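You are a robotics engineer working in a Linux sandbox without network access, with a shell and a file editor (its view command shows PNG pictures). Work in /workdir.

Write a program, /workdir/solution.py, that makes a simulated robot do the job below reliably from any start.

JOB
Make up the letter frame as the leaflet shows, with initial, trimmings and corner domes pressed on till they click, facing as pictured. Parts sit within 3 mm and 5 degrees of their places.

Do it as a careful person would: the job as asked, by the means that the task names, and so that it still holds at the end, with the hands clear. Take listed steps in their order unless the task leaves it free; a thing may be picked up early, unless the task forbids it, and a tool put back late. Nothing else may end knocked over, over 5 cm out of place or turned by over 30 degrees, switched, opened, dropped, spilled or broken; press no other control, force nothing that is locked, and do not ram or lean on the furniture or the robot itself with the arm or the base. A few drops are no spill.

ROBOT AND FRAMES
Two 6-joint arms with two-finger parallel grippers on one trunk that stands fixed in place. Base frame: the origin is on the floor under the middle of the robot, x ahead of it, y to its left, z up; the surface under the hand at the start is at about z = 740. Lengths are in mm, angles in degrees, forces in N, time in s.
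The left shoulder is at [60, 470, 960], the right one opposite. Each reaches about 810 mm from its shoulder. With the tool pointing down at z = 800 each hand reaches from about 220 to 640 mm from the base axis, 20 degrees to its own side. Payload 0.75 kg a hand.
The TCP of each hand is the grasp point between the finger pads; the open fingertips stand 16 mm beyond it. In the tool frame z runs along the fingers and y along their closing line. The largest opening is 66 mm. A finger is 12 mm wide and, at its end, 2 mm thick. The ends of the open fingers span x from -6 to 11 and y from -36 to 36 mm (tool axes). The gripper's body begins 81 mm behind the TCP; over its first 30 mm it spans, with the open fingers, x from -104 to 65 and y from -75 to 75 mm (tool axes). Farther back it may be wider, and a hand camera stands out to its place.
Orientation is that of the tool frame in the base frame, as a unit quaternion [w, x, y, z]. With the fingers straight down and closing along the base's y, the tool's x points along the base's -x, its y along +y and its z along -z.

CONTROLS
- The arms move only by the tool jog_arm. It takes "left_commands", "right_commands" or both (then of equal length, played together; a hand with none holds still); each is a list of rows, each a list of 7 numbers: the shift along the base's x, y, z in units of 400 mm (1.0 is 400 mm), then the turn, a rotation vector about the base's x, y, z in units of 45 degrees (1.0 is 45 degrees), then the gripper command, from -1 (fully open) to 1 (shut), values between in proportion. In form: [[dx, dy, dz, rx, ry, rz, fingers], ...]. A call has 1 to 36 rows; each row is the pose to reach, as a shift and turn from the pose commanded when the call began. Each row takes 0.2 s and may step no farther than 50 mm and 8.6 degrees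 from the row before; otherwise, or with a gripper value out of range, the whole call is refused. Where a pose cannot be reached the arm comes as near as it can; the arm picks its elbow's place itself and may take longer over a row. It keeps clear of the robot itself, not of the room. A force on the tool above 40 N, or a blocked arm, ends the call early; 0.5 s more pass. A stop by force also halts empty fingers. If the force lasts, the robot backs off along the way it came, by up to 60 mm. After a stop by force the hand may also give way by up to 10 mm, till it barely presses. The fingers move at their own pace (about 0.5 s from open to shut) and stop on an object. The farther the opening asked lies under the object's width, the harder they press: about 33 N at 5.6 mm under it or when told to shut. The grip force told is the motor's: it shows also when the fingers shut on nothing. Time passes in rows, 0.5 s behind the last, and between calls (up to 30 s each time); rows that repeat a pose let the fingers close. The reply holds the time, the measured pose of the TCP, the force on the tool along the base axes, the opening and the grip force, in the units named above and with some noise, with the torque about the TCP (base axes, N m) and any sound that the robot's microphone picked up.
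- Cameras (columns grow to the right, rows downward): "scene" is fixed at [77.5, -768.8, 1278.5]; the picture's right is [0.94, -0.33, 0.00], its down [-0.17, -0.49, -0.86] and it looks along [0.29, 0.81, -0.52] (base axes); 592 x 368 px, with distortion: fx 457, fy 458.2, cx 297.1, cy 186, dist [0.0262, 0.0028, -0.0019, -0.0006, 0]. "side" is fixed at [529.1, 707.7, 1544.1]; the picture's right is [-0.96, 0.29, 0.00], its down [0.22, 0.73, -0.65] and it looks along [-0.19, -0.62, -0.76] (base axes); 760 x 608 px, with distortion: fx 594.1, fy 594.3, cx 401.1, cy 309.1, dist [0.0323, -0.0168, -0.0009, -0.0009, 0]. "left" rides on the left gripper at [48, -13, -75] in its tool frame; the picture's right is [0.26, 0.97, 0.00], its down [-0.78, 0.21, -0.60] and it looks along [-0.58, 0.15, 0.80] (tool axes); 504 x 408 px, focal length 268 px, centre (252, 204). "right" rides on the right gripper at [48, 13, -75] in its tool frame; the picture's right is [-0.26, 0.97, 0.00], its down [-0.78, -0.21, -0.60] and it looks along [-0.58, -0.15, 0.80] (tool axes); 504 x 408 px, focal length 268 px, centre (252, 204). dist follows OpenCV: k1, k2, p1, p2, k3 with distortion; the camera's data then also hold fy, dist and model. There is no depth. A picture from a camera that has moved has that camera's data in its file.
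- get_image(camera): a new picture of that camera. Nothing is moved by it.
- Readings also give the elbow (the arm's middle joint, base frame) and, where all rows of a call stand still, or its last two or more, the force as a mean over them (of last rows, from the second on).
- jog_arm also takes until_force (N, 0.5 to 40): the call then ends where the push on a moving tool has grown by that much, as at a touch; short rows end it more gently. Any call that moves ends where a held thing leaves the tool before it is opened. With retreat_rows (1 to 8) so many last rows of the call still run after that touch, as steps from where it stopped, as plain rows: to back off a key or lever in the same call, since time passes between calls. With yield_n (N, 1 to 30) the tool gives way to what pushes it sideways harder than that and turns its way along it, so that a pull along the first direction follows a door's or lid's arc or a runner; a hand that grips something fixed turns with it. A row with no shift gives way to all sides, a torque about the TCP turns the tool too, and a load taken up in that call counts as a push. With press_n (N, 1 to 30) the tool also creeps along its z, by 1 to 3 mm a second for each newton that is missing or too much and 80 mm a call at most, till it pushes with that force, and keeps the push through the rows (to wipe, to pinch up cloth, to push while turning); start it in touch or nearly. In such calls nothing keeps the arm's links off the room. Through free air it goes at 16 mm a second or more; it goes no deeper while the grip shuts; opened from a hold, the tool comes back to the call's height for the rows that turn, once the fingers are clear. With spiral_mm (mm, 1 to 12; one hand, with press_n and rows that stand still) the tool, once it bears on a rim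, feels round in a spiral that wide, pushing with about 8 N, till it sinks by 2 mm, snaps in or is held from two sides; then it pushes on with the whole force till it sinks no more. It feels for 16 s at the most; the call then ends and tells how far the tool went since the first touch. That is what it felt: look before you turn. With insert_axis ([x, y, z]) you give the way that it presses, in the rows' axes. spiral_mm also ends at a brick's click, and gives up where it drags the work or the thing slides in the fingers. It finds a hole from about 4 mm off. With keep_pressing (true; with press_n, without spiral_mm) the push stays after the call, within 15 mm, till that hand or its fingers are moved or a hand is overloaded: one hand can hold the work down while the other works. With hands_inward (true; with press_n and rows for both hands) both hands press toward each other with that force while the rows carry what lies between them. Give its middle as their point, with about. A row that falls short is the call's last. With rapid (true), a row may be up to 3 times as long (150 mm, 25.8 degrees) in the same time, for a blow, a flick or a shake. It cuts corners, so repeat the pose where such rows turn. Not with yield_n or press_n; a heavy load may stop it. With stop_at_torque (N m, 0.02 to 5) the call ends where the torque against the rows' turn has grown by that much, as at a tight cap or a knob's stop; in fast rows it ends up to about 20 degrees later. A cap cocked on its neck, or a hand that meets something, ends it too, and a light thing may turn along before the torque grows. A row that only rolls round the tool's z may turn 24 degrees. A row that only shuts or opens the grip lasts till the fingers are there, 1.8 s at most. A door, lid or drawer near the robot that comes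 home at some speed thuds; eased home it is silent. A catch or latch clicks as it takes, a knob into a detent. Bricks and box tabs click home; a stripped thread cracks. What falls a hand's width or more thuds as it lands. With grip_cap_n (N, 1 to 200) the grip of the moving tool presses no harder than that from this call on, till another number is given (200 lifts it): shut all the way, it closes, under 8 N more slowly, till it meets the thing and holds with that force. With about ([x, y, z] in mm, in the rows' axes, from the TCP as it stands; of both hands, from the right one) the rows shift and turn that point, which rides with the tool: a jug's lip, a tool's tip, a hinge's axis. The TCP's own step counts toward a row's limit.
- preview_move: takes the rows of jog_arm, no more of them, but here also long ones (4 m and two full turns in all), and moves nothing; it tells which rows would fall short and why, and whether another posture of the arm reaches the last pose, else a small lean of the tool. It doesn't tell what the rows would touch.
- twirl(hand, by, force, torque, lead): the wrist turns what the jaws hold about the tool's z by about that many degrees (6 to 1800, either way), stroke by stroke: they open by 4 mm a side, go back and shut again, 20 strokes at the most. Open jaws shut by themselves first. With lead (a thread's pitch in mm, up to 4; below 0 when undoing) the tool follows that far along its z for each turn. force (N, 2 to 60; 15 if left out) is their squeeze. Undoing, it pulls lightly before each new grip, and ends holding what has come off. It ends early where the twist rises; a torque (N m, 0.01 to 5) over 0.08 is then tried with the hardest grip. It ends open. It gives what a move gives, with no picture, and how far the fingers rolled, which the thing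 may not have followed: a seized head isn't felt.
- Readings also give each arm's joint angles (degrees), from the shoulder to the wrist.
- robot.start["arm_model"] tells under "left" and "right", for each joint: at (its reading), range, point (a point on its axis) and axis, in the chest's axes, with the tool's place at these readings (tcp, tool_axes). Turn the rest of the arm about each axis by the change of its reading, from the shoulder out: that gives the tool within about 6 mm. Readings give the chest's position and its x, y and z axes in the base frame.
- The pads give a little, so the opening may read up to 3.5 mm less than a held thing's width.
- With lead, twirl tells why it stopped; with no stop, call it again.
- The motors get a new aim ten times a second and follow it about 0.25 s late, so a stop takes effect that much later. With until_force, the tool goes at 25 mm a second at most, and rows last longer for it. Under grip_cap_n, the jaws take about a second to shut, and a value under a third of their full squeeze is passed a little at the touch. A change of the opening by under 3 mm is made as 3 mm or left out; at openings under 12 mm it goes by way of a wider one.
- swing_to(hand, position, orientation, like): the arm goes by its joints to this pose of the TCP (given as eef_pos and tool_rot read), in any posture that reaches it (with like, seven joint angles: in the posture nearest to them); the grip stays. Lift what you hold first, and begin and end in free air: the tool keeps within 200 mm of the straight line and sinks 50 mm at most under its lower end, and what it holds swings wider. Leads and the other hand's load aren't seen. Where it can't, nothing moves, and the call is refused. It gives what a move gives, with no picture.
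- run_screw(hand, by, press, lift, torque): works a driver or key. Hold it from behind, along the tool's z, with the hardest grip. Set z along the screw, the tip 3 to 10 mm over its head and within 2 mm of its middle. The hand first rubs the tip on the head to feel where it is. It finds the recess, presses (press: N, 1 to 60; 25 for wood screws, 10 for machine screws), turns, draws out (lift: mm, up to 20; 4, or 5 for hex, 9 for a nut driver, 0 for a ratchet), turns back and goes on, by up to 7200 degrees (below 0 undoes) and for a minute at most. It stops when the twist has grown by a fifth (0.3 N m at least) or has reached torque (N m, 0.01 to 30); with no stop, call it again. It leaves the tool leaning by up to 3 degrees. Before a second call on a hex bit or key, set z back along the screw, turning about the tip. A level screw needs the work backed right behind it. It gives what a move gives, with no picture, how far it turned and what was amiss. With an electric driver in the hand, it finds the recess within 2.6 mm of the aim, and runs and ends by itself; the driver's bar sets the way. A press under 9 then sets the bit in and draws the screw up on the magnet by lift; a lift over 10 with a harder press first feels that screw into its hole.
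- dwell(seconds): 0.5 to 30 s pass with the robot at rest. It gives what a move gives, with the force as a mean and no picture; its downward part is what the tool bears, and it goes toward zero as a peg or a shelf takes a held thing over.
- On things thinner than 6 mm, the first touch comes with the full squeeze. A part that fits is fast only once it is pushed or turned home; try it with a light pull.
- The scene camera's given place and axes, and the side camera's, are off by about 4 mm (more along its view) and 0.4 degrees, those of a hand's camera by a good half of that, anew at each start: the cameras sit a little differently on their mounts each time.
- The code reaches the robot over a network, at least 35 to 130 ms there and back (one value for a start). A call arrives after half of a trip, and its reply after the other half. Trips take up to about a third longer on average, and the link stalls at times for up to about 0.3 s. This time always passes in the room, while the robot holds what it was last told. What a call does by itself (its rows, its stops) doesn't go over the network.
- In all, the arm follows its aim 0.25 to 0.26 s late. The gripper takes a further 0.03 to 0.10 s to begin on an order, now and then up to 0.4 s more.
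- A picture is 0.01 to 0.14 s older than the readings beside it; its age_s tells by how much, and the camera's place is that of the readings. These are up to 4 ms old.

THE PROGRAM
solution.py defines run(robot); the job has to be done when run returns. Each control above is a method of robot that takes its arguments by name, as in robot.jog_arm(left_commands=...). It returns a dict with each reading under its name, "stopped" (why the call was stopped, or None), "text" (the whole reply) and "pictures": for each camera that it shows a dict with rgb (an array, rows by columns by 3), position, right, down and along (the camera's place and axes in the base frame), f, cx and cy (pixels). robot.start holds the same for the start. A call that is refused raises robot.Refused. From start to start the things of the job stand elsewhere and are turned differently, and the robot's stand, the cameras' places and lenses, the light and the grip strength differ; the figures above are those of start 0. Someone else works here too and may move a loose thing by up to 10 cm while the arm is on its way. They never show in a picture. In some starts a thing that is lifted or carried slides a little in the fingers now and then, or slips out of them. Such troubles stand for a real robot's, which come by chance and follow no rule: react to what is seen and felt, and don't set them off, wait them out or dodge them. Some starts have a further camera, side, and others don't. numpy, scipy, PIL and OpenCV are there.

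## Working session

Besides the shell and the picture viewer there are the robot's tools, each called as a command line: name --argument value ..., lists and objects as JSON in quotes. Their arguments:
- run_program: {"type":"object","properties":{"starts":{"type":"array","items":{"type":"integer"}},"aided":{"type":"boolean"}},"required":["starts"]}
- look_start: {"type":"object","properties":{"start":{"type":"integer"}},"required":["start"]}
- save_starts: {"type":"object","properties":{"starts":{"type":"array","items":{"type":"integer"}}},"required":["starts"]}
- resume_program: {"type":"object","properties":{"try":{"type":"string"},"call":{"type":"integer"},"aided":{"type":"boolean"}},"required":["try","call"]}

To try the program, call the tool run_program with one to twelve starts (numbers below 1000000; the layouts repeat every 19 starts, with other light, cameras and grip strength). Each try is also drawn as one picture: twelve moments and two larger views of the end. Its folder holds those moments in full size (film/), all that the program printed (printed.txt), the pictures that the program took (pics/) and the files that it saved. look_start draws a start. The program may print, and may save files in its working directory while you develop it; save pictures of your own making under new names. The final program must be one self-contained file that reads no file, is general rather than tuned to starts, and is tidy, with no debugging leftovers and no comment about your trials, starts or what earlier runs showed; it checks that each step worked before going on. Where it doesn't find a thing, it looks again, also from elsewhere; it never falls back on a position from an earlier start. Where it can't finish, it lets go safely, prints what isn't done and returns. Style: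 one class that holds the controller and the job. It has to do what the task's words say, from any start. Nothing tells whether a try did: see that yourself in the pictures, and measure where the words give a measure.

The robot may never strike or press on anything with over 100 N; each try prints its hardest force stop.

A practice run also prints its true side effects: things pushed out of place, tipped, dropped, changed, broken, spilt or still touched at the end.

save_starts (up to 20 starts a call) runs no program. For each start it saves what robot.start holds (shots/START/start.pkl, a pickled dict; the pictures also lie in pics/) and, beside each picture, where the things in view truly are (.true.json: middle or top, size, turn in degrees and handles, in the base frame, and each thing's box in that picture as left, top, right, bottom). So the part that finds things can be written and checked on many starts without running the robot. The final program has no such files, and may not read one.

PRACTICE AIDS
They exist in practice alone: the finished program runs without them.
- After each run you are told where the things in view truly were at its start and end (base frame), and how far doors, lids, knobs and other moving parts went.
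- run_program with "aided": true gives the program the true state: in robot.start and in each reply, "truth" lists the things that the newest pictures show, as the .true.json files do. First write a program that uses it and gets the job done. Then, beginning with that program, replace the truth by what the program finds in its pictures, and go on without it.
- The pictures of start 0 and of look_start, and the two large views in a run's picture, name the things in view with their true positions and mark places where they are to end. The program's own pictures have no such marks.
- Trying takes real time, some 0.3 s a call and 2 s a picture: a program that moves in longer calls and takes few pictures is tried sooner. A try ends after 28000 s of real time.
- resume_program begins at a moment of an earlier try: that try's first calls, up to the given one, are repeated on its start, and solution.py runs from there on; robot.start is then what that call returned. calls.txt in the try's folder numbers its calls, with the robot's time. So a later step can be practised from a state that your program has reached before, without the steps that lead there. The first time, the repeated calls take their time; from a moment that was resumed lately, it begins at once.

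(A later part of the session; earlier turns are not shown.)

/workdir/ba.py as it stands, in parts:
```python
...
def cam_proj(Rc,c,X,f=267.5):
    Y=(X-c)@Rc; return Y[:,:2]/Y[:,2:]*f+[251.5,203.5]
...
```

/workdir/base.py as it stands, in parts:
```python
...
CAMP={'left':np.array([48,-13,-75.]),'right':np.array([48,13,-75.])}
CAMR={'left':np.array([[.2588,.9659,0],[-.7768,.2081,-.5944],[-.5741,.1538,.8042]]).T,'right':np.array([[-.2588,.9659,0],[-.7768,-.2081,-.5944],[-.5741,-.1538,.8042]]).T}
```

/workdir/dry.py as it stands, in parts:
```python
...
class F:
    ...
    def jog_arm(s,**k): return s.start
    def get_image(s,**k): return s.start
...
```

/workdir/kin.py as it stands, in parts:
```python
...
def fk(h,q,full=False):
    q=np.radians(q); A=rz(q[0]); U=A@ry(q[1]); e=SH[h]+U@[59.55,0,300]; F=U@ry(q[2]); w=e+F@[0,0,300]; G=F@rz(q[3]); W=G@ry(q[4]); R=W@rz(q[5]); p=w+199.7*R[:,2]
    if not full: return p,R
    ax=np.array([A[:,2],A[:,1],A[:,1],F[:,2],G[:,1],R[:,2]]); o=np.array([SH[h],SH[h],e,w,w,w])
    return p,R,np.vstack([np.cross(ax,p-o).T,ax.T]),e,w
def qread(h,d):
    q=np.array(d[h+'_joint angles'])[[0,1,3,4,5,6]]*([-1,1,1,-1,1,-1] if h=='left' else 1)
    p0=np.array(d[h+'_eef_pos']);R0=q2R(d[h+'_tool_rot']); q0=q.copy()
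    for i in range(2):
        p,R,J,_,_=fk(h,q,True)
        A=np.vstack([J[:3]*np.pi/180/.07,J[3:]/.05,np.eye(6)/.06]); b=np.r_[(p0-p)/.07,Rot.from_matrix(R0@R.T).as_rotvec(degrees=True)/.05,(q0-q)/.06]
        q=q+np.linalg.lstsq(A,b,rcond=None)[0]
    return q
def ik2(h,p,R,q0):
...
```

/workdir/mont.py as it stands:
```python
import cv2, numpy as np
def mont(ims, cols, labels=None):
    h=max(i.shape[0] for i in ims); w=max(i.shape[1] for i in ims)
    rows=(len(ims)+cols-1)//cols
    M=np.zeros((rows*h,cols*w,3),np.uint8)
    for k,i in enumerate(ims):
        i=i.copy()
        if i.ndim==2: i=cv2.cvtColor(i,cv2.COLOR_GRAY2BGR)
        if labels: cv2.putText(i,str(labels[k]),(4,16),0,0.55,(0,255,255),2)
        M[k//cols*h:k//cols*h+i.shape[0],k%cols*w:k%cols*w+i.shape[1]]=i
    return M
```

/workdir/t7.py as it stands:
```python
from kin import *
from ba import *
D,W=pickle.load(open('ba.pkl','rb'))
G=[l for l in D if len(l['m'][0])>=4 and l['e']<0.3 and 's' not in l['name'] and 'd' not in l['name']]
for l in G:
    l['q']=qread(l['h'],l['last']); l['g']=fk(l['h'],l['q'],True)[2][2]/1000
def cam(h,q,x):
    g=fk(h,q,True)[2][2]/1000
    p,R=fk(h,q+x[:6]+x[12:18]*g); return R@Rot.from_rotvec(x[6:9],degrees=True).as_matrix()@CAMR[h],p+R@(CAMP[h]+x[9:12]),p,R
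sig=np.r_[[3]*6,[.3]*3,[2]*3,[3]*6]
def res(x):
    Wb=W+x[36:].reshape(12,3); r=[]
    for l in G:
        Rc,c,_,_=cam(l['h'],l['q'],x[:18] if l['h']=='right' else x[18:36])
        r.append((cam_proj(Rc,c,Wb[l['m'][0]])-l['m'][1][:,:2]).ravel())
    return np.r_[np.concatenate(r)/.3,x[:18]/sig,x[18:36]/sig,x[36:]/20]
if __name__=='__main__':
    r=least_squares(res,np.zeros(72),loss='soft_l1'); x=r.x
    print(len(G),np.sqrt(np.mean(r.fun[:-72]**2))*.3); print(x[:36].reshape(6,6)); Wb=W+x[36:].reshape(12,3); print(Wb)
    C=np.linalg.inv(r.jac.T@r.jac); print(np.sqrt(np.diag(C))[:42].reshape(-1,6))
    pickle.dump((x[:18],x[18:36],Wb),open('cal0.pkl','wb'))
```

```bash
cd /workdir; cat > t8.py <<'E'
from t7 import *
from mont import *
xr,xl,Wb=pickle.load(open('cal0.pkl','rb'))
def C(l):
    return cam(l['h'],qread(l['h'],l['last']),xr if l['h']=='right' else xl)
def Bw(u,v,z): return np.array([436.56+v,69.8-u,z+0.])
def crop(l,X,half=22,s=9,draw=(),gam=.7):
    Rc,c,_,_=C(l); u=cam_proj(Rc,c,X[None])[0]
    if not(10<u[0]<494 and 10<u[1]<398) or ((X-c)@Rc)[2]<0: return None
    M=np.array([[-s,0,s*(u[0]+half)],[0,-s,s*(u[1]+half)]])
    im=cv2.warpAffine((255*(l['pic']['rgb'][...,::-1]/255)**gam).astype(np.uint8),M,(2*half*s,2*half*s),flags=cv2.INTER_CUBIC)
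    for P in draw:
        v=cam_proj(Rc,c,P)@M[:,:2].T+M[:,2]; cv2.polylines(im,[np.int32(v*16)],True,(255,0,0),1,cv2.LINE_AA,4)
    return im
def circ(X,r): a=np.linspace(0,2*np.pi,24,endpoint=False); return X+np.c_[r*np.cos(a),r*np.sin(a),0*a]
if __name__=='__main__':
  L=pickle.load(open('runs/005_start0/log.pkl','rb'))+pickle.load(open('runs/004_start0/log.pkl','rb'))
  L=[l for l in L if 's' not in l['name']]
  ims=[]
  for (u,v,r,h,n) in [(-104,-79,2.25,18,5),(104,-79,2.25,18,5),(0,-47,2,6,5),(-15,-4,2,10,5)]:
    X=Bw(u,v,748+h/2); S=sorted(L,key=lambda l:np.linalg.norm(C(l)[1]-X)); k=0
    for l in S:
        Rc,c,_,_=C(l); uu=cam_proj(Rc,c,X[None])[0].astype(int)
        if not(20<uu[0]<484 and 20<uu[1]<388) or l['pic']['rgb'][uu[1],uu[0]].max()<45: continue
        dr=[circ(Bw(u,v,748),r),circ(Bw(u,v,748+h),r)]
        if abs(u)>100: dr+=[np.array([Bw(a*115,b*90,748) for a,b in((1,1),(1,-1),(-1,-1),(-1,1))])[[1,2]],np.array([Bw(np.sign(u)*115,-90,748),Bw(np.sign(u)*115,-60,748)])]
        im=crop(l,X,half=40 if h>12 else 20,s=5 if h>12 else 10,draw=dr)
        if im is not None: ims.append(im); k+=1
        if k==n: break
  cv2.imwrite('v/a.png',mont(ims,5))
E
python t8.py
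```

```text
(no output)
```

View /workdir/v/a.png

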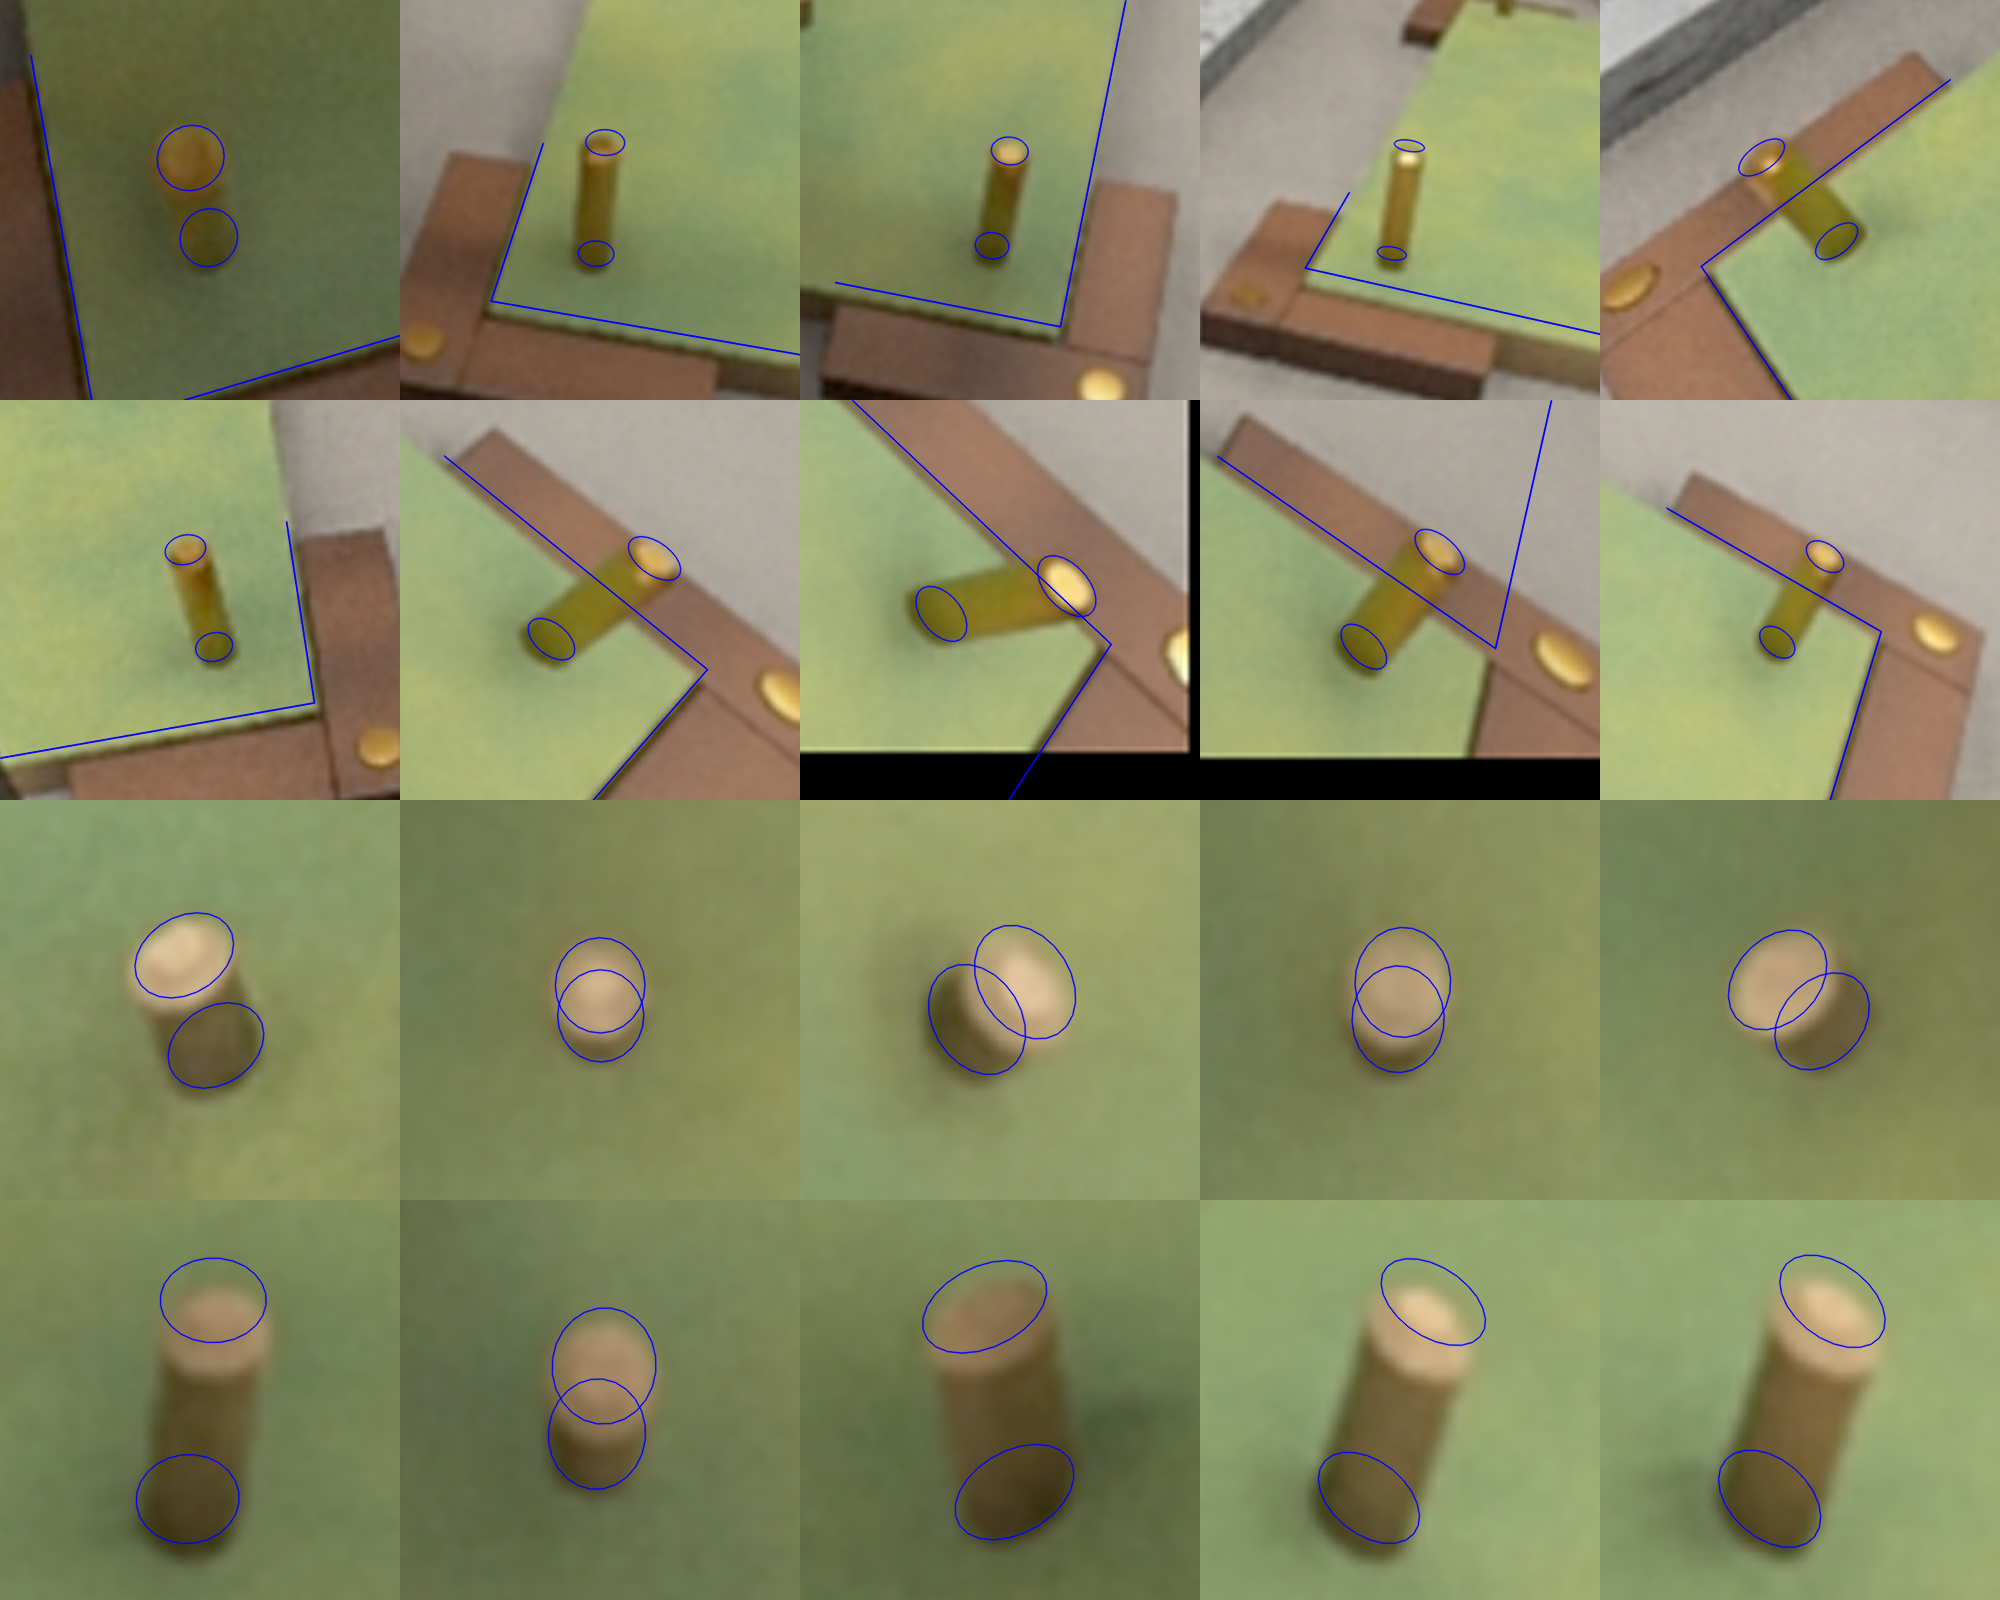

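```bash
cd /workdir; cat > t9.py <<'E'
from t8 import *
def back(px,y,x=xr,h='right'):
    px=(np.array(px,float)+.5)/2-.5; Rc=Rot.from_rotvec(x[6:9],degrees=True).as_matrix()@CAMR[h]; c=CAMP[h]+x[9:12]
    d=np.c_[(px-[251.5,203.5])/267.5,np.ones(len(px))]@Rc.T; return c+d*((y-c[1])/d[:,1])[:,None]
print(back([(332,332),(353,372),(268,815),(127,497),(90,511),(0,518),(312,413),(127,599),(0,633)],-33))
print(back([(680,245),(682,295),(910,715),(900,330),(723,320),(940,453),(975,752)],33))
print(back([(1428-1008,310),(1445-1008,353),(1403-1008,815),(1283-1008,460),(1255-1008,477),(1180-1008,483),(1130-1008,510),(1100-1008,600),(1128-1008,694)],-15))
# stiffness
L=pickle.load(open('runs/005_start0/log.pkl','rb'))
for h in('right','left'):
    E=[];T=[]
    for l in L:
        if l['h']!=h: continue
        d=l['last']; q=qread(h,d); J=fk(h,q,True)[2]
        T.append(J.T@np.r_[d.get(h+'_mean force',d[h+'_ft_force']),np.array(d[h+'_moment'])*1000]/1000); E.append(ik2(h,*l['cmd'],0)-q)
    print(np.std(T,0),np.mean(T,0))
for f in('runs/008_start0','runs/008_start1'):
    o=pickle.load(open(f+'/log.pkl','rb'))
    for a in o[:3]+o[28:34]+o[-8:-5]: print(a[0],a[1]-a[2],a[3])
E
python t9.py; python - <<'E'
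import pickle
d=pickle.load(open('/workdir/shots/0/start.pkl','rb')); print(d.keys()); print(d['arm_model']['right'])
E
```

```text
[[  8.16 -33.    16.76]
 [ -1.44 -33.    16.9 ]
 [-16.14 -33.   -53.94]
 [ 20.74 -33.   -38.94]
 [ 22.69 -33.   -42.48]
 [ 27.78 -33.   -47.71]
 [  3.87 -33.    -3.83]
 [ 14.62 -33.   -46.13]
 [ 22.06 -33.   -53.76]]
[[  8.64  33.    15.26]
 [ -1.55  33.    16.53]
 [ -8.61  33.   -54.13]
 [ 24.21  33.   -43.61]
 [  5.45  33.    -6.72]
 [ 18.29  33.   -49.54]
 [ -1.6   33.   -59.58]]
[[  8.01 -15.    17.01]
 [ -1.72 -15.    17.01]
 [-10.88 -15.   -56.85]
 [ 23.02 -15.   -41.32]
 [ 24.75 -15.   -45.14]
 [ 29.74 -15.   -50.71]
 [ 31.33 -15.   -54.45]
 [ 29.64 -15.   -59.13]
 [ 25.2  -15.   -61.81]]
[0.45 0.93 2.   0.1  1.64 0.03] [-0.04  0.43  0.15 -0.02  0.05 -0.  ]
[0.36 1.05 2.01 0.11 1.56 0.03] [-0.04  0.18  0.11 -0.02  0.05  0.  ]
x [-0.14 -2.5   0.09  0.18 -0.93 -0.44] [-1.3, -1.8, -1.5]
x [ 0.42 -0.83  0.63 -0.3  -0.33  0.78] [-0.3, 0.6, 2.2]
A [ 0.42 -0.85  0.59 -0.32 -0.36  0.78] [1.0, 1.2, 1.7]
A [ 0.21 -0.8  -0.11 -0.32  0.    0.29] [1.8, 1.2, 1.1]
A [ 0.14 -0.77 -0.11  0.21 -0.42  0.03] [-3.4, -4.6, 0.8]
A [ 0.16 -0.79 -0.06  0.   -0.44  0.08] [-4.2, -4.1, 0.4]
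A [ 0.17 -0.81  0.02  0.05 -0.43  0.13] [-2.3, -4.6, 0.1]
B [ 0.3  -0.53  0.17  0.15 -0.27  0.11] [0.6, 0.8, 1.6]
B [ 0.25 -0.61  0.44  0.3  -0.32  0.21] [1.0, -0.4, 0.4]
D [ 0.01 -1.42 -0.74  0.37 -0.24 -0.09] [-3.2, -4.5, -0.2]
D [ 0.11 -1.47 -1.05 -0.11  0.08  0.31] [-2.6, -3.7, -1.1]
E [ 0.11 -1.45 -0.96 -0.11  0.03  0.31] [-2.1, -3.7, -2.2]
x [-0.1  -2.38 -0.71 -0.1  -0.66  0.08] [-0.6, -1.1, -1.2]
x [ 0.17 -0.46  0.34  0.02 -0.07  0.14] [1.2, 2.0, 1.9]
A [ 0.17 -0.46  0.26 -0.03 -0.02  0.16] [0.6, 0.4, 1.4]
A [ 0.21 -0.68  0.06 -0.   -0.68 -0.21] [-4.0, -4.6, 0.7]
A [ 0.22 -0.69  0.1   0.05 -0.64 -0.17] [-2.9, -3.9, 0.9]
A [ 0.11 -0.71  0.16  0.21 -0.52 -0.21] [-1.7, -0.2, 1.3]
A [ 0.11 -0.72  0.19  0.28 -0.53 -0.17] [1.4, 1.9, 1.3]
B [ 0.17 -0.53  0.34  0.26 -0.12 -0.21] [0.9, 0.9, 1.1]
B [ 0.24 -0.52  0.53  0.21 -0.48  0.29] [0.0, -0.2, 2.5]
D [ 0.1  -1.55 -0.46 -0.13 -0.1   0.15] [-0.6, 0.0, -0.5]
D [ 0.08 -1.55 -0.61  0.27 -0.33 -0.1 ] [-1.7, -0.7, -1.0]
E [ 0.08 -1.55 -0.57  0.27 -0.34 -0.11] [-0.5, -1.1, -1.4]
dict_keys(['stopped', 'text', 'time_s', 'left_eef_pos', 'left_tool_rot', 'left_ft_force', 'left_moment', 'left_gripper_width', 'left_gripper_force', 'left_joint angles', 'left_elbow', 'right_eef_pos', 'right_tool_rot', 'right_ft_force', 'right_moment', 'right_gripper_width', 'right_gripper_force', 'right_joint angles', 'right_elbow', 'chest position', 'chest axes', 'pictures', 'arm_model'])
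{'at': [50.85, 11.25, 0.0, 80.79, 0.01, 88.57, 50.72], 'range': [[-175.0, 175.0], [-104.0, 70.0], [0.0, 0.0], [2.0, 178.0], [-175.0, 175.0], [-105.0, 126.0], [-175.0, 175.0]], 'point': [[60.0, -470.0, -48.1], [60.0, -470.0, 0.0], [60.0, -470.0, 0.0], [133.8, -379.3, 282.6], [260.0, -224.3, 275.5], [323.1, -146.8, 272.0], [322.4, -147.7, 167.2]], 'axis': [[0.0, 0.0, 1.0], [-0.7755, 0.6314, 0.0], [0.0, 0.0, 0.0], [-0.7755, 0.6314, 0.0], [0.631, 0.775, -0.0356], [-0.7754, 0.6314, 0.0001], [-0.0068, -0.0081, -0.9999]], 'slides': [False, False, False, False, False, False, False], 'tcp': [321.9, -148.5, 72.2], 'tool_axes': [[-1.0, -0.0014, 0.006], [-0.0014, 1.0, -0.0081], [-0.006, -0.0081, -1.0]]}
```

```bash
cd /workdir; cat > t10.py <<'E'
from t8 import *
L={l['name']:l for l in pickle.load(open('runs/004_start0/log.pkl','rb'))}
def rect(l,c,half,s,gam=.75):
    Rc,cc,_,_=C(l); n=int(2*half*s); a=(np.arange(n)-(n-1)/2)/s
    X=np.stack(np.broadcast_arrays(c[0]-a[:,None],c[1]-a[None],c[2]+0.),-1)
    uv=cam_proj(Rc,cc,X.reshape(-1,3)).reshape(n,n,2).astype(np.float32)
    im=cv2.remap((255*(l['pic']['rgb'][...,::-1]/255)**gam).astype(np.uint8),uv[...,0],uv[...,1],cv2.INTER_CUBIC)
    for k in range(-int(half//10),int(half//10)+1):
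        for j in range(-int(half//10),int(half//10)+1): cv2.circle(im,(int(n/2+k*10*s),int(n/2+j*10*s)),2 if k or j else 4,(255,0,0),-1)
    return im
if __name__=='__main__':
  S=[('t0',(288,-222,757)),('u3',(288,-222,757)),('t1',(288,-222,757)),('t2',(342,-286,757)),('u2',(342,-286,757)),('t1',(342,-286,757)),('t3',(418,-177,757)),('t0',(418,-177,757)),('t5',(463,-300,759)),('t4',(463,-300,759)),('u0',(463,-300,759)),('t4',(478,-186,757)),('t3',(478,-186,757)),('u1',(478,-186,757)),('t1',(281,-279,759)),('u3',(281,-279,759)),('t2',(334,-344,759)),('t5',(453,-358,758))]
  cv2.imwrite('v/a.png',mont([rect(L[n],c,30,5.5) for n,c in S],6,[f'{n} {c}' for n,c in S]))
E
python t10.py
```

```text
(no output)
```

View /workdir/v/a.png

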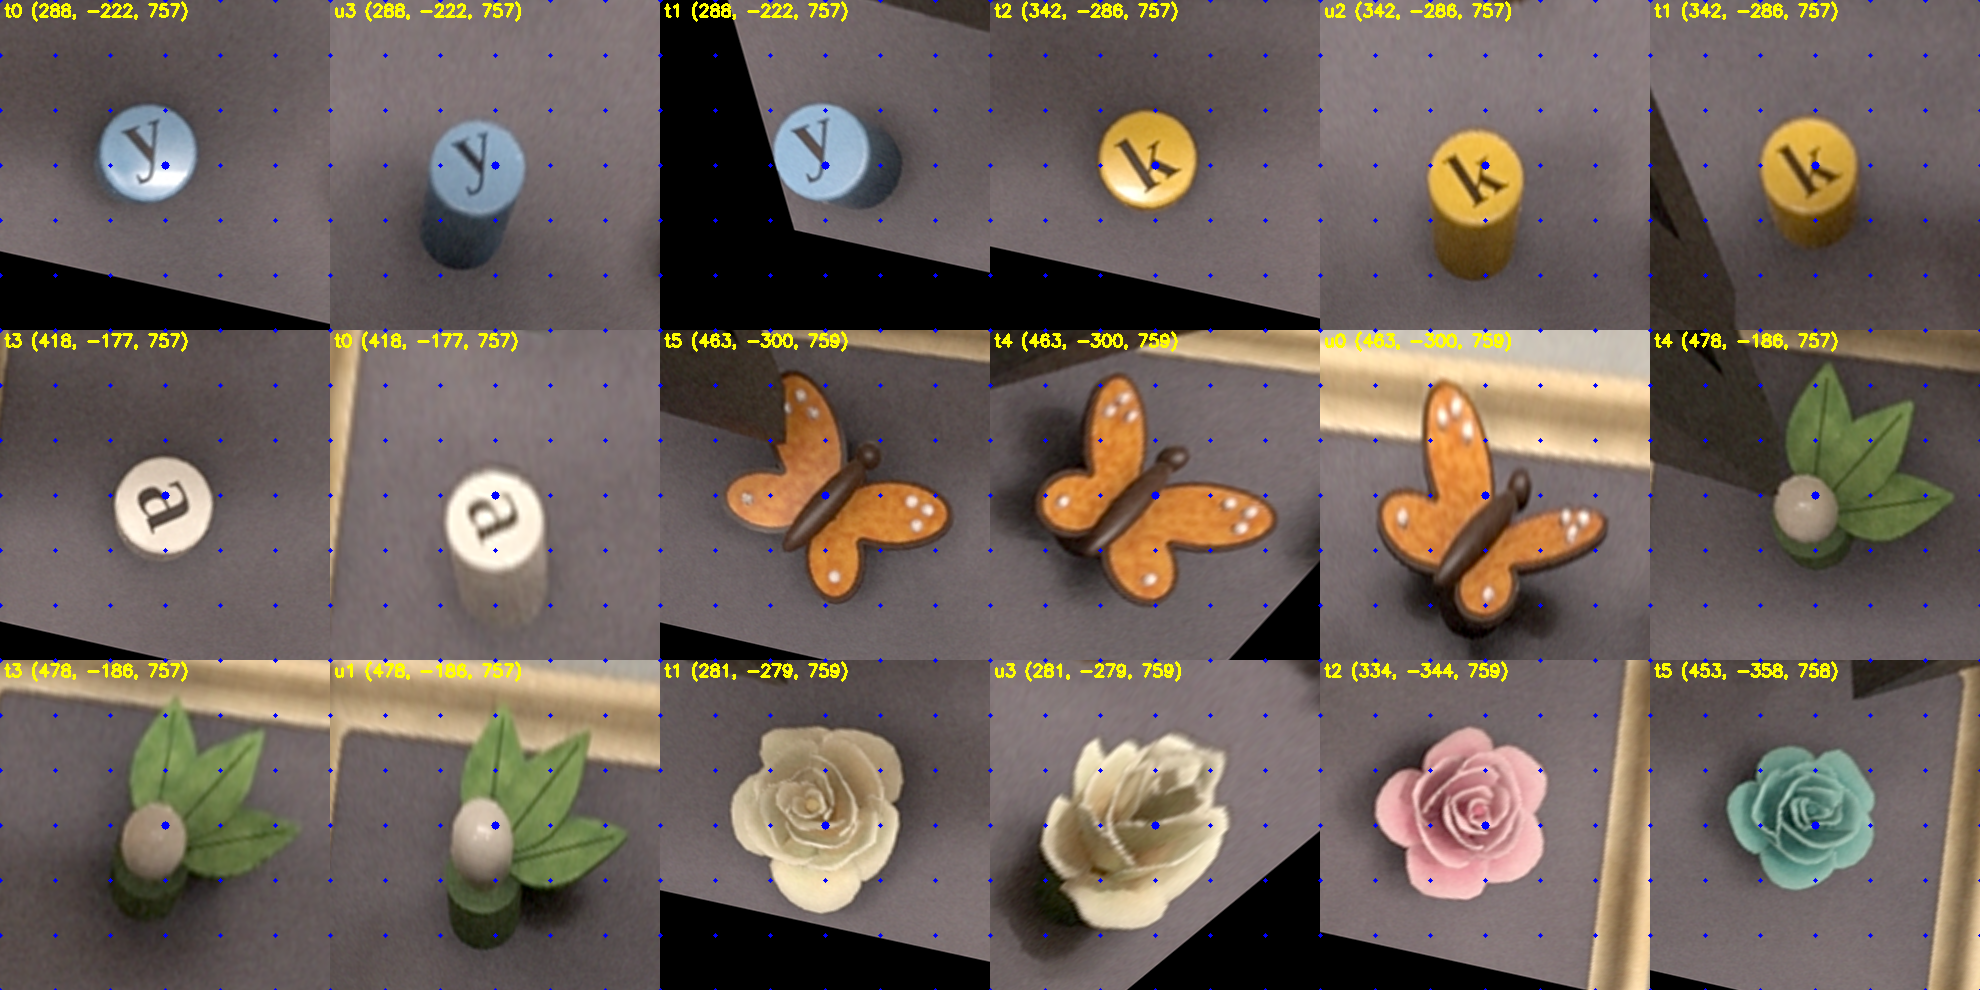

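```bash
cd /workdir; mkdir -p src; cat > src/x0.py <<'E'
import numpy as np, cv2, pickle, time
from scipy.spatial.transform import Rotation
np.set_printoptions(precision=2,suppress=True,linewidth=220)
HANDS=('left','right')
SHOULDER={'left':np.array([60.,470,960]),'right':np.array([60.,-470,960])}
SIGNS={'left':np.array([-1,1,1,-1,1,-1]),'right':np.ones(6)}
STIFF=np.radians([80,80,80,10,10,10.])*1000   # N mm per degree
DOWN=np.diag([-1.,1,-1]); UP=np.array([0,0,1.])
CAMP={'left':np.array([48,-13,-75.]),'right':np.array([48,13,-75.])}
CAMR={'left':np.array([[.2588,.9659,0],[-.7768,.2081,-.5944],[-.5741,.1538,.8042]]).T,'right':np.array([[-.2588,.9659,0],[-.7768,-.2081,-.5944],[-.5741,-.1538,.8042]]).T}
def rz(a): c,s=np.cos(np.radians(a)),np.sin(np.radians(a)); return np.array([[c,-s,0],[s,c,0],[0,0,1]])
def ry(a): c,s=np.cos(np.radians(a)),np.sin(np.radians(a)); return np.array([[c,0,s],[0,1,0],[-s,0,c]])
def rot(v): return cv2.Rodrigues(np.radians(np.array(v,float)))[0]
def rotvec(R): return Rotation.from_matrix(R).as_rotvec(degrees=True)
def aimed(heading,tilt): return rz(heading)@ry(-tilt)@DOWN
def fk(h,q):
    A=rz(q[0]); U=A@ry(q[1]); F=U@ry(q[2]); R=F@rz(q[3])@ry(q[4])@rz(q[5])
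    return SHOULDER[h]+U@[59.55,0,300]+300*F[:,2]+199.7*R[:,2],R
def jac(h,q,pt=(0,0,0)):
    A=rz(q[0]); U=A@ry(q[1]); e=SHOULDER[h]+U@[59.55,0,300]; F=U@ry(q[2]); w=e+300*F[:,2]; G=F@rz(q[3]); R=G@ry(q[4])@rz(q[5]); p=w+199.7*R[:,2]+R@pt
    ax=np.array([A[:,2],A[:,1],A[:,1],F[:,2],G[:,1],R[:,2]]); o=np.array([SHOULDER[h],SHOULDER[h],e,w,w,w])
    return np.vstack([np.cross(ax,p-o).T,ax.T])
def ik(h,p,R):
    w=p-199.7*R[:,2]-SHOULDER[h]; r=np.hypot(w[0],w[1]); a,b=np.hypot(300,59.55),300.; D=min(np.hypot(r,w[2]),a+b-1e-3)
    psi=np.degrees(np.arctan2(w[1],w[0])); th=np.arctan2(r,w[2])
    q1=np.degrees(th-np.arccos((a*a+D*D-b*b)/(2*a*D))-np.arctan2(59.55,300)); fo=np.degrees(th+np.arccos((b*b+D*D-a*a)/(2*b*D)))
    M=(rz(psi)@ry(fo)).T@R
    return np.r_[psi,q1,fo-q1,np.degrees([np.arctan2(M[1,2],M[0,2]),np.arccos(np.clip(M[2,2],-1,1)),np.arctan2(M[2,1],-M[2,0])])]
class Core:
    def __init__(s,robot):
        s.robot=robot; s.now=robot.start; s.cal={h:np.zeros(18) for h in HANDS}; s.aim={}; s.jaw={h:-1. for h in HANDS}; s.log=[]; s.n=0
        s.lag={h:np.array([[-.2,-2.6,-.6,-.3,-.45,-.3],[.2,-.4,.1,.2,.1,.2]]) for h in HANDS}
    def read(s,h):
        d=s.now; q0=np.array(d[h+'_joint angles'])[[0,1,3,4,5,6]]*SIGNS[h]; p,R=fk(h,q0); J=jac(h,q0)
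        Rr=Rotation.from_quat(np.roll(d[h+'_tool_rot'],-1)).as_matrix()
        A=np.vstack([np.radians(J[:3])/.07,J[3:]/.08,np.eye(6)/.05]); b=np.r_[(d[h+'_eef_pos']-p)/.07,rotvec(Rr@R.T)/.08,np.zeros(6)]
        return q0+np.linalg.lstsq(A,b,rcond=None)[0]
    def err(s,h,q): x=s.cal[h]; return x[:6]+x[12:18]*jac(h,q)[2]/1000
    def pose(s,h): q=s.read(h); return fk(h,q+s.err(h,q))
    def solve(s,h,p,R): q=ik(h,p,R); return q-s.err(h,q)
    def swing(s,h,q):
        p,R=fk(h,q); s.now=s.robot.swing_to(hand=h,position=p.tolist(),orientation=np.roll(Rotation.from_matrix(R).as_quat(),1).tolist()); s.aim[h]=np.array(q,float); s.n+=1
    def play(s,h,qs,width=None,step=45,**kw):
        if width is not None: s.jaw[h]=float(np.clip(1-width/33,-1,1))
        Q=[]; a=s.aim[h]
        for q in qs:
            (pa,Ra),(pb,Rb)=fk(h,a),fk(h,q); n=int(max(np.linalg.norm(pa-pb)/step*1.1,np.linalg.norm(rotvec(Ra@Rb.T))/7,abs(q-a).max()/7))+1
            Q+=[a+(q-a)*(i+1)/n for i in range(n)]; a=q
        for i in range(0,len(Q),36):
            p0,R0=fk(h,s.aim[h]); rows=[]
            for q in Q[i:i+36]:
                p,R=fk(h,q); rows.append([*((p-p0)/400).tolist(),*(rotvec(R@R0.T)/45).tolist(),s.jaw[h]])
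            s.now=s.robot.jog_arm(**{h+'_commands':rows},**kw); s.aim[h]=q.copy(); s.n+=1
            t=s.now['text']
            if s.now['stopped']: print('STOP',s.now['stopped'])
            for ln in t.split('\n'):
                if not ln.startswith(('left','right','chest','time_s')): print('   >>',ln)
    def lead(s,h,q,dq,least):
        lo,hi=s.lag[h]; return q+dq+np.where(dq>least,hi,np.where(dq<-least,lo,(lo+hi)/2))
    def learn(s,h,dq,least,gain=.7):
        e=s.aim[h]-s.read(h)
        for j in range(6):
            if abs(dq[j])>least: k=int(dq[j]>0); s.lag[h][k,j]+=gain*(e[j]-s.lag[h][k,j])
    def line(s,h,p,R,width=None,step=30,hold=1):
        p0,R0=s.pose(h); v=rotvec(R@R0.T); n=int(max(np.linalg.norm(p-p0)/step,np.linalg.norm(v)/6))+1; q=s.read(h); Q=[]
        for i in range(1,n+1):
            t=s.solve(h,p0+(p-p0)*i/n,rot(v*i/n)@R0); dq=t-q
            if i==1: Q.append(s.lead(h,q+0,dq*1e-3,.05e-3/n))
            Q.append(s.lead(h,q,dq,.05/n)); q=t
        s.play(h,Q+[Q[-1]]*hold,width); s.learn(h,dq*n,1.,.5)
    def settle(s,h,p,R,pt,tol=.4,tries=10,free=True):
        """bring tool point pt on to the shoulder's arc through p"""
        for k in range(tries+1):
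            q=s.read(h); pp,RR=s.pose(h); J=np.radians(jac(h,q,pt)[:3]); e=p-pp-RR@pt
            d=np.linalg.solve(J[:,:3],e); lat=e-J[:,1]*e[2]/J[2,1]
            if k==tries or (np.linalg.norm(lat)<tol and (free or abs(e[2])<.7)): return k,lat,e[2]
            dq=np.zeros(6); dq[:3]=d
            for j in(0,2):
                c=J[:,j]-J[:,1]*J[2,j]/J[2,1]
                if np.linalg.norm(c*dq[j])<tol*.55: dq[j]=0
            dq[1]=(e[2]-J[2,2]*dq[2])/J[2,1]
            if free:
                room=-(e[2]-J[2,2]*dq[2]); dq[1]=0 if room>free else (e[2]+free+1-J[2,2]*dq[2])/J[2,1]
            elif abs(dq[1]*J[2,1])<.5: dq[1]=0
            s.play(h,[s.lead(h,q,dq,1e-6)]*2); s.learn(h,dq,1e-6)
    def pic(s,h,name):
        r=s.robot.get_image(camera=h); s.n+=1
        s.log.append(dict(name=name,h=h,pic=r['pictures'][h],last={k:v for k,v in s.now.items() if k!='pictures'},q=s.read(h) if h in HANDS else None,cal=s.cal.get(h),truth=r.get('truth')))
        return r['pictures'][h]
    def save(s): pickle.dump(s.log,open('log.pkl','wb'))
    def show(s,h,pt,ref,tag=''):
        p,R=s.pose(h); print(s.n,tag,'d',p+R@pt-ref,'e',s.aim[h]-s.read(h),'F',np.array(s.now.get(h+'_mean force',s.now[h+'_ft_force'])),'w',s.now[h+'_gripper_width'],'tilt',round(np.degrees(np.arccos(-R[2,2])),1))
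CAL0={'right':np.array([.56,.6,-.68,-1.59,.76,-.71,-.21,.05,.01,-.38,-1.34,-.47,0,.51,-.88,-.69,-.47,0]),'left':np.array([-.16,.22,-.07,.42,.39,.08,-.24,-.13,-.01,-.66,.8,2.32,0,.26,-.11,-1.06,-.84,0])}
def Bw(u,v,z): return np.array([436.56+v,69.8-u,746.8+z])
E
cat > src/e7.py <<'E'
def run(robot):
    b=Core(robot); b.cal=CAL0; h='right'
    b.swing('left',ik('left',np.array([300,330,950.]),aimed(-30,10)))
    t=28; R=aimed(45,t); G=np.array([4,0,12.]); zG=2+4.5*np.cos(np.radians(t))+4.2*np.sin(np.radians(t))
    O=np.array([290.7,-219,744.8]); p=O+zG*UP-R@G
    b.swing(h,b.solve(h,p+90*UP,R))
    b.line(h,p+25*UP,R,width=30); b.show(h,G,O+zG*UP,'above'); b.pic(h,'above')
    b.line(h,p+4*UP,R,step=8); b.show(h,G,O+zG*UP,'low')
    print(b.settle(h,O+zG*UP,R,G,.6,free=False)); b.show(h,G,O+zG*UP,'at'); b.pic(h,'at')
    b.play(h,[b.aim[h]]*5,width=0); b.show(h,G,O+zG*UP,'shut'); b.pic(h,'shut')
    pp,RR=b.pose(h); pt=RR.T@(O-pp); pt[1]=0; up=RR.T@UP; print('pt',pt,up)
    b.line(h,p+15*UP,R,step=5); b.show(h,pt,O,'lift'); b.pic(h,'lift')
    b.line(h,p+60*UP,R)
    R=rz(12)@RR; P=Bw(30,-47,0); p=P-R@pt
    b.line(h,p+60*UP,R); b.show(h,pt,P,'over'); b.pic(h,'over')
    rad=rz(57)
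    for d in[(0,0),(1,0),(-1,0),(0,1),(0,-1),(2,0),(-2,0),(0,2),(0,-2),(1.5,0),(-1.5,0),(0,1.5),(0,-1.5),(3,0),(0,3),(0,0)]:
        T=P+rad@[*d,0]+6*UP
        b.line(h,T+9*UP-R@pt,R,step=4); b.line(h,T+5*UP+rad@[1.5,0,0]-R@pt,R,step=4)
        print('offset',d,b.settle(h,T,R,pt,.3,free=2.))
        if d==(0,0): b.pic(h,'hover')
        q=b.read(h); J=np.radians(jac(h,q,pt)[:3]); pp,RR=b.pose(h); dz=T[2]-1.-(pp+RR@pt)[2]
        a=b.lead(h,q,np.array([0,dz/J[2,1],0,0,0,0]),1e-6); b.play(h,[(a+b.aim[h])/2,a,a]); b.show(h,pt,P,'  touch')
        ff=jac(h,q,pt)[:3].T@-UP/STIFF
        b.play(h,[a+ff*f for f in(.5,1,1.5,2,2)]); b.show(h,pt,P,'  2N')
        b.play(h,[a+ff*f for f in(1,0)])
    for f in range(2,32,2):
        b.play(h,[a+ff*f]*2); b.show(h,pt,P,f'F{f}')
    b.pic(h,'pressed')
    b.play(h,[a+ff*f for f in(20,10,3,0,0)]); b.show(h,pt,P,'relax')
    b.play(h,[b.aim[h]]*4,width=30); b.show(h,pt,P,'open')
    b.line(h,p+40*UP,R,step=8); b.pic(h,'after'); b.save()
E
cat src/x0.py src/e7.py > solution.py; cat dry.py | head -30
```

```text
exec(open('solution.py').read())
class F:
    start=pickle.load(open('shots/0/start.pkl','rb'))
    def jog_arm(s,**k): return s.start
    def get_image(s,**k): return s.start
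np.set_printoptions(precision=1,suppress=True)
run(F())
```

run_program --starts '[0]' --aided true

```text
start 0: the program ran to its end; ended at 326 s after 275 calls; force stops 2, the hardest at 42 N; side effects: none; picture: runs/009_start0/film.png
truly, at the start (base frame, mm): long moulding middle [425.0, 238.0, 746.0], turned 1.0 degrees; short moulding middle [295.0, 308.0, 746.0], turned 7.0 degrees; long moulding middle [326.0, 381.0, 746.0], turned 168.0 degrees; short moulding middle [455.0, 456.0, 746.0], turned -8.0 degrees; mount card middle [265.0, 158.0, 752.0], turned -4.0 degrees; dotted initial middle [283.0, -49.0, 746.0], turned -108.0 degrees; corner dome middle [298.0, -162.0, 751.0], turned -97.0 degrees; corner dome middle [277.0, -335.0, 751.0], turned -97.0 degrees; corner dome middle [351.0, -227.0, 751.0], turned -97.0 degrees; corner dome middle [404.0, -292.0, 751.0], turned -97.0 degrees; large rose middle [411.0, -234.0, 755.0], turned -97.0 degrees; large rose middle [284.0, -277.0, 755.0], turned -27.0 degrees; small rose middle [358.0, -169.0, 753.0], turned -67.0 degrees; small rose middle [456.0, -356.0, 753.0], turned 43.0 degrees; medium rose middle [337.0, -342.0, 754.0], turned -87.0 degrees; leaf sprig middle [484.0, -191.0, 753.0], turned -47.0 degrees
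truly, at the end (base frame, mm): long moulding middle [425.0, 238.0, 746.0], turned 1.0 degrees; short moulding middle [295.0, 308.0, 746.0], turned 7.0 degrees; long moulding middle [326.0, 381.0, 746.0], turned 168.0 degrees; short moulding middle [455.0, 456.0, 746.0], turned -8.0 degrees; mount card middle [265.0, 158.0, 752.0], turned -4.0 degrees; dotted initial middle [283.0, -49.0, 746.0], turned -108.0 degrees; corner dome middle [298.0, -162.0, 751.0], turned -97.0 degrees; corner dome middle [277.0, -335.0, 751.0], turned -97.0 degrees; corner dome middle [351.0, -227.0, 751.0], turned -97.0 degrees; corner dome middle [404.0, -292.0, 751.0], turned -97.0 degrees; large rose middle [411.0, -234.0, 755.0], turned -97.0 degrees; large rose middle [284.0, -277.0, 755.0], turned -27.0 degrees; small rose middle [358.0, -169.0, 753.0], turned -67.0 degrees; small rose middle [456.0, -356.0, 753.0], turned 43.0 degrees; medium rose middle [337.0, -342.0, 754.0], turned -87.0 degrees; leaf sprig middle [484.0, -191.0, 753.0], turned -47.0 degrees
ight hand): the force on the tool passed its limit at 42 N (the readings are from after the stop); the commanded pose is now the measured one
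   >> stops so far: 1, the hardest at 42 N
   >> stopped in row 2 (right hand): the force on the tool passed its limit at 42 N (the readings are from after the stop); the commanded pose is now the measured one
261 F12 d [ 7.74 -2.12  8.23] e [-0.16  5.13  2.94  2.45  2.47 -0.87] F [-0.2 -0.4  1.2] w 17.2 tilt 32.8
   >> stops so far: 1, the hardest at 42 N
262 F14 d [ 6.63 -2.78  8.  ] e [-0.19  6.07  3.35  2.69  2.94 -0.86] F [2.4 4.7 4.8] w 17.2 tilt 32.5
   >> stops so far: 1, the hardest at 42 N
263 F16 d [ 3.97 -5.52  7.98] e [-0.29  7.41  3.06  3.17  3.44 -1.15] F [ 7.7 14.5  7.4] w 17.2 tilt 32.1
   >> stops so far: 1, the hardest at 42 N
264 F18 d [ -0.72 -13.62   1.87] e [-0.48  8.44  2.26  3.91  3.44 -2.13] F [ 3.7  9.8 10.7] w 17.0 tilt 31.0
   >> stops so far: 1, the hardest at 42 N
265 F20 d [ -3.02 -18.03   1.75] e [-0.45  9.9   1.73  4.22  3.98 -2.01] F [ 5.8 10.9 14.7] w 16.9 tilt 30.5
   >> stops so far: 1, the hardest at 42 N
266 F22 d [ -4.27 -22.06   1.68] e [-0.43 11.14  1.64  4.66  4.16 -2.08] F [ 7.6 14.7 19.8] w 17.0 tilt 30.1
STOP stopped in row 2 (right hand): the force on the tool passed its limit at 40 N (the readings are from after the stop); the commanded pose is now the measured one
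   >> stops so far: 2, the hardest at 42 N
   >> stopped in row 2 (right hand): the force on the tool passed its limit at 40 N (the readings are from after the stop); the commanded pose is now the measured one
267 F24 d [ -4.56 -22.39   2.21] e [-0.5  12.22  1.71  5.85  5.12 -2.38] F [ 0.  -2.4  1.4] w 17.0 tilt 30.3
   >> stops so far: 2, the hardest at 42 N
268 F26 d [ -5.03 -22.71   2.32] e [-0.52 13.19  2.01  6.48  5.88 -1.97] F [ 9.6 14.9 -1.1] w 17.0 tilt 30.3
   >> stops so far: 2, the hardest at 42 N
269 F28 d [-13.24 -30.28   2.08] e [-0.92 15.16  0.68  6.43  5.74 -2.64] F [1.3 6.5 8.8] w 16.9 tilt 29.1
   >> stops so far: 2, the hardest at 42 N
270 F30 d [-15.28 -36.4    2.02] e [-0.96 16.54  0.29  7.04  5.62 -3.41] F [ 4.1 10.5 11.4] w 16.9 tilt 28.6
   >> stops so far: 2, the hardest at 42 N
272 relax d [ 51.28  87.88 143.67] e [ 0.58  1.45 16.18 -2.19  3.69  5.33] F [-3.9 -8.5  1.2] w 16.9 tilt 50.8
   >> stops so far: 2, the hardest at 42 N
273 open d [ 51.88  89.66 145.11] e [ 0.57  1.26 16.63 -2.18  3.8   5.32] F [-3.27 -6.42  1.08] w 29.9 tilt 51.2
   >> stops so far: 2, the hardest at 42 N
```

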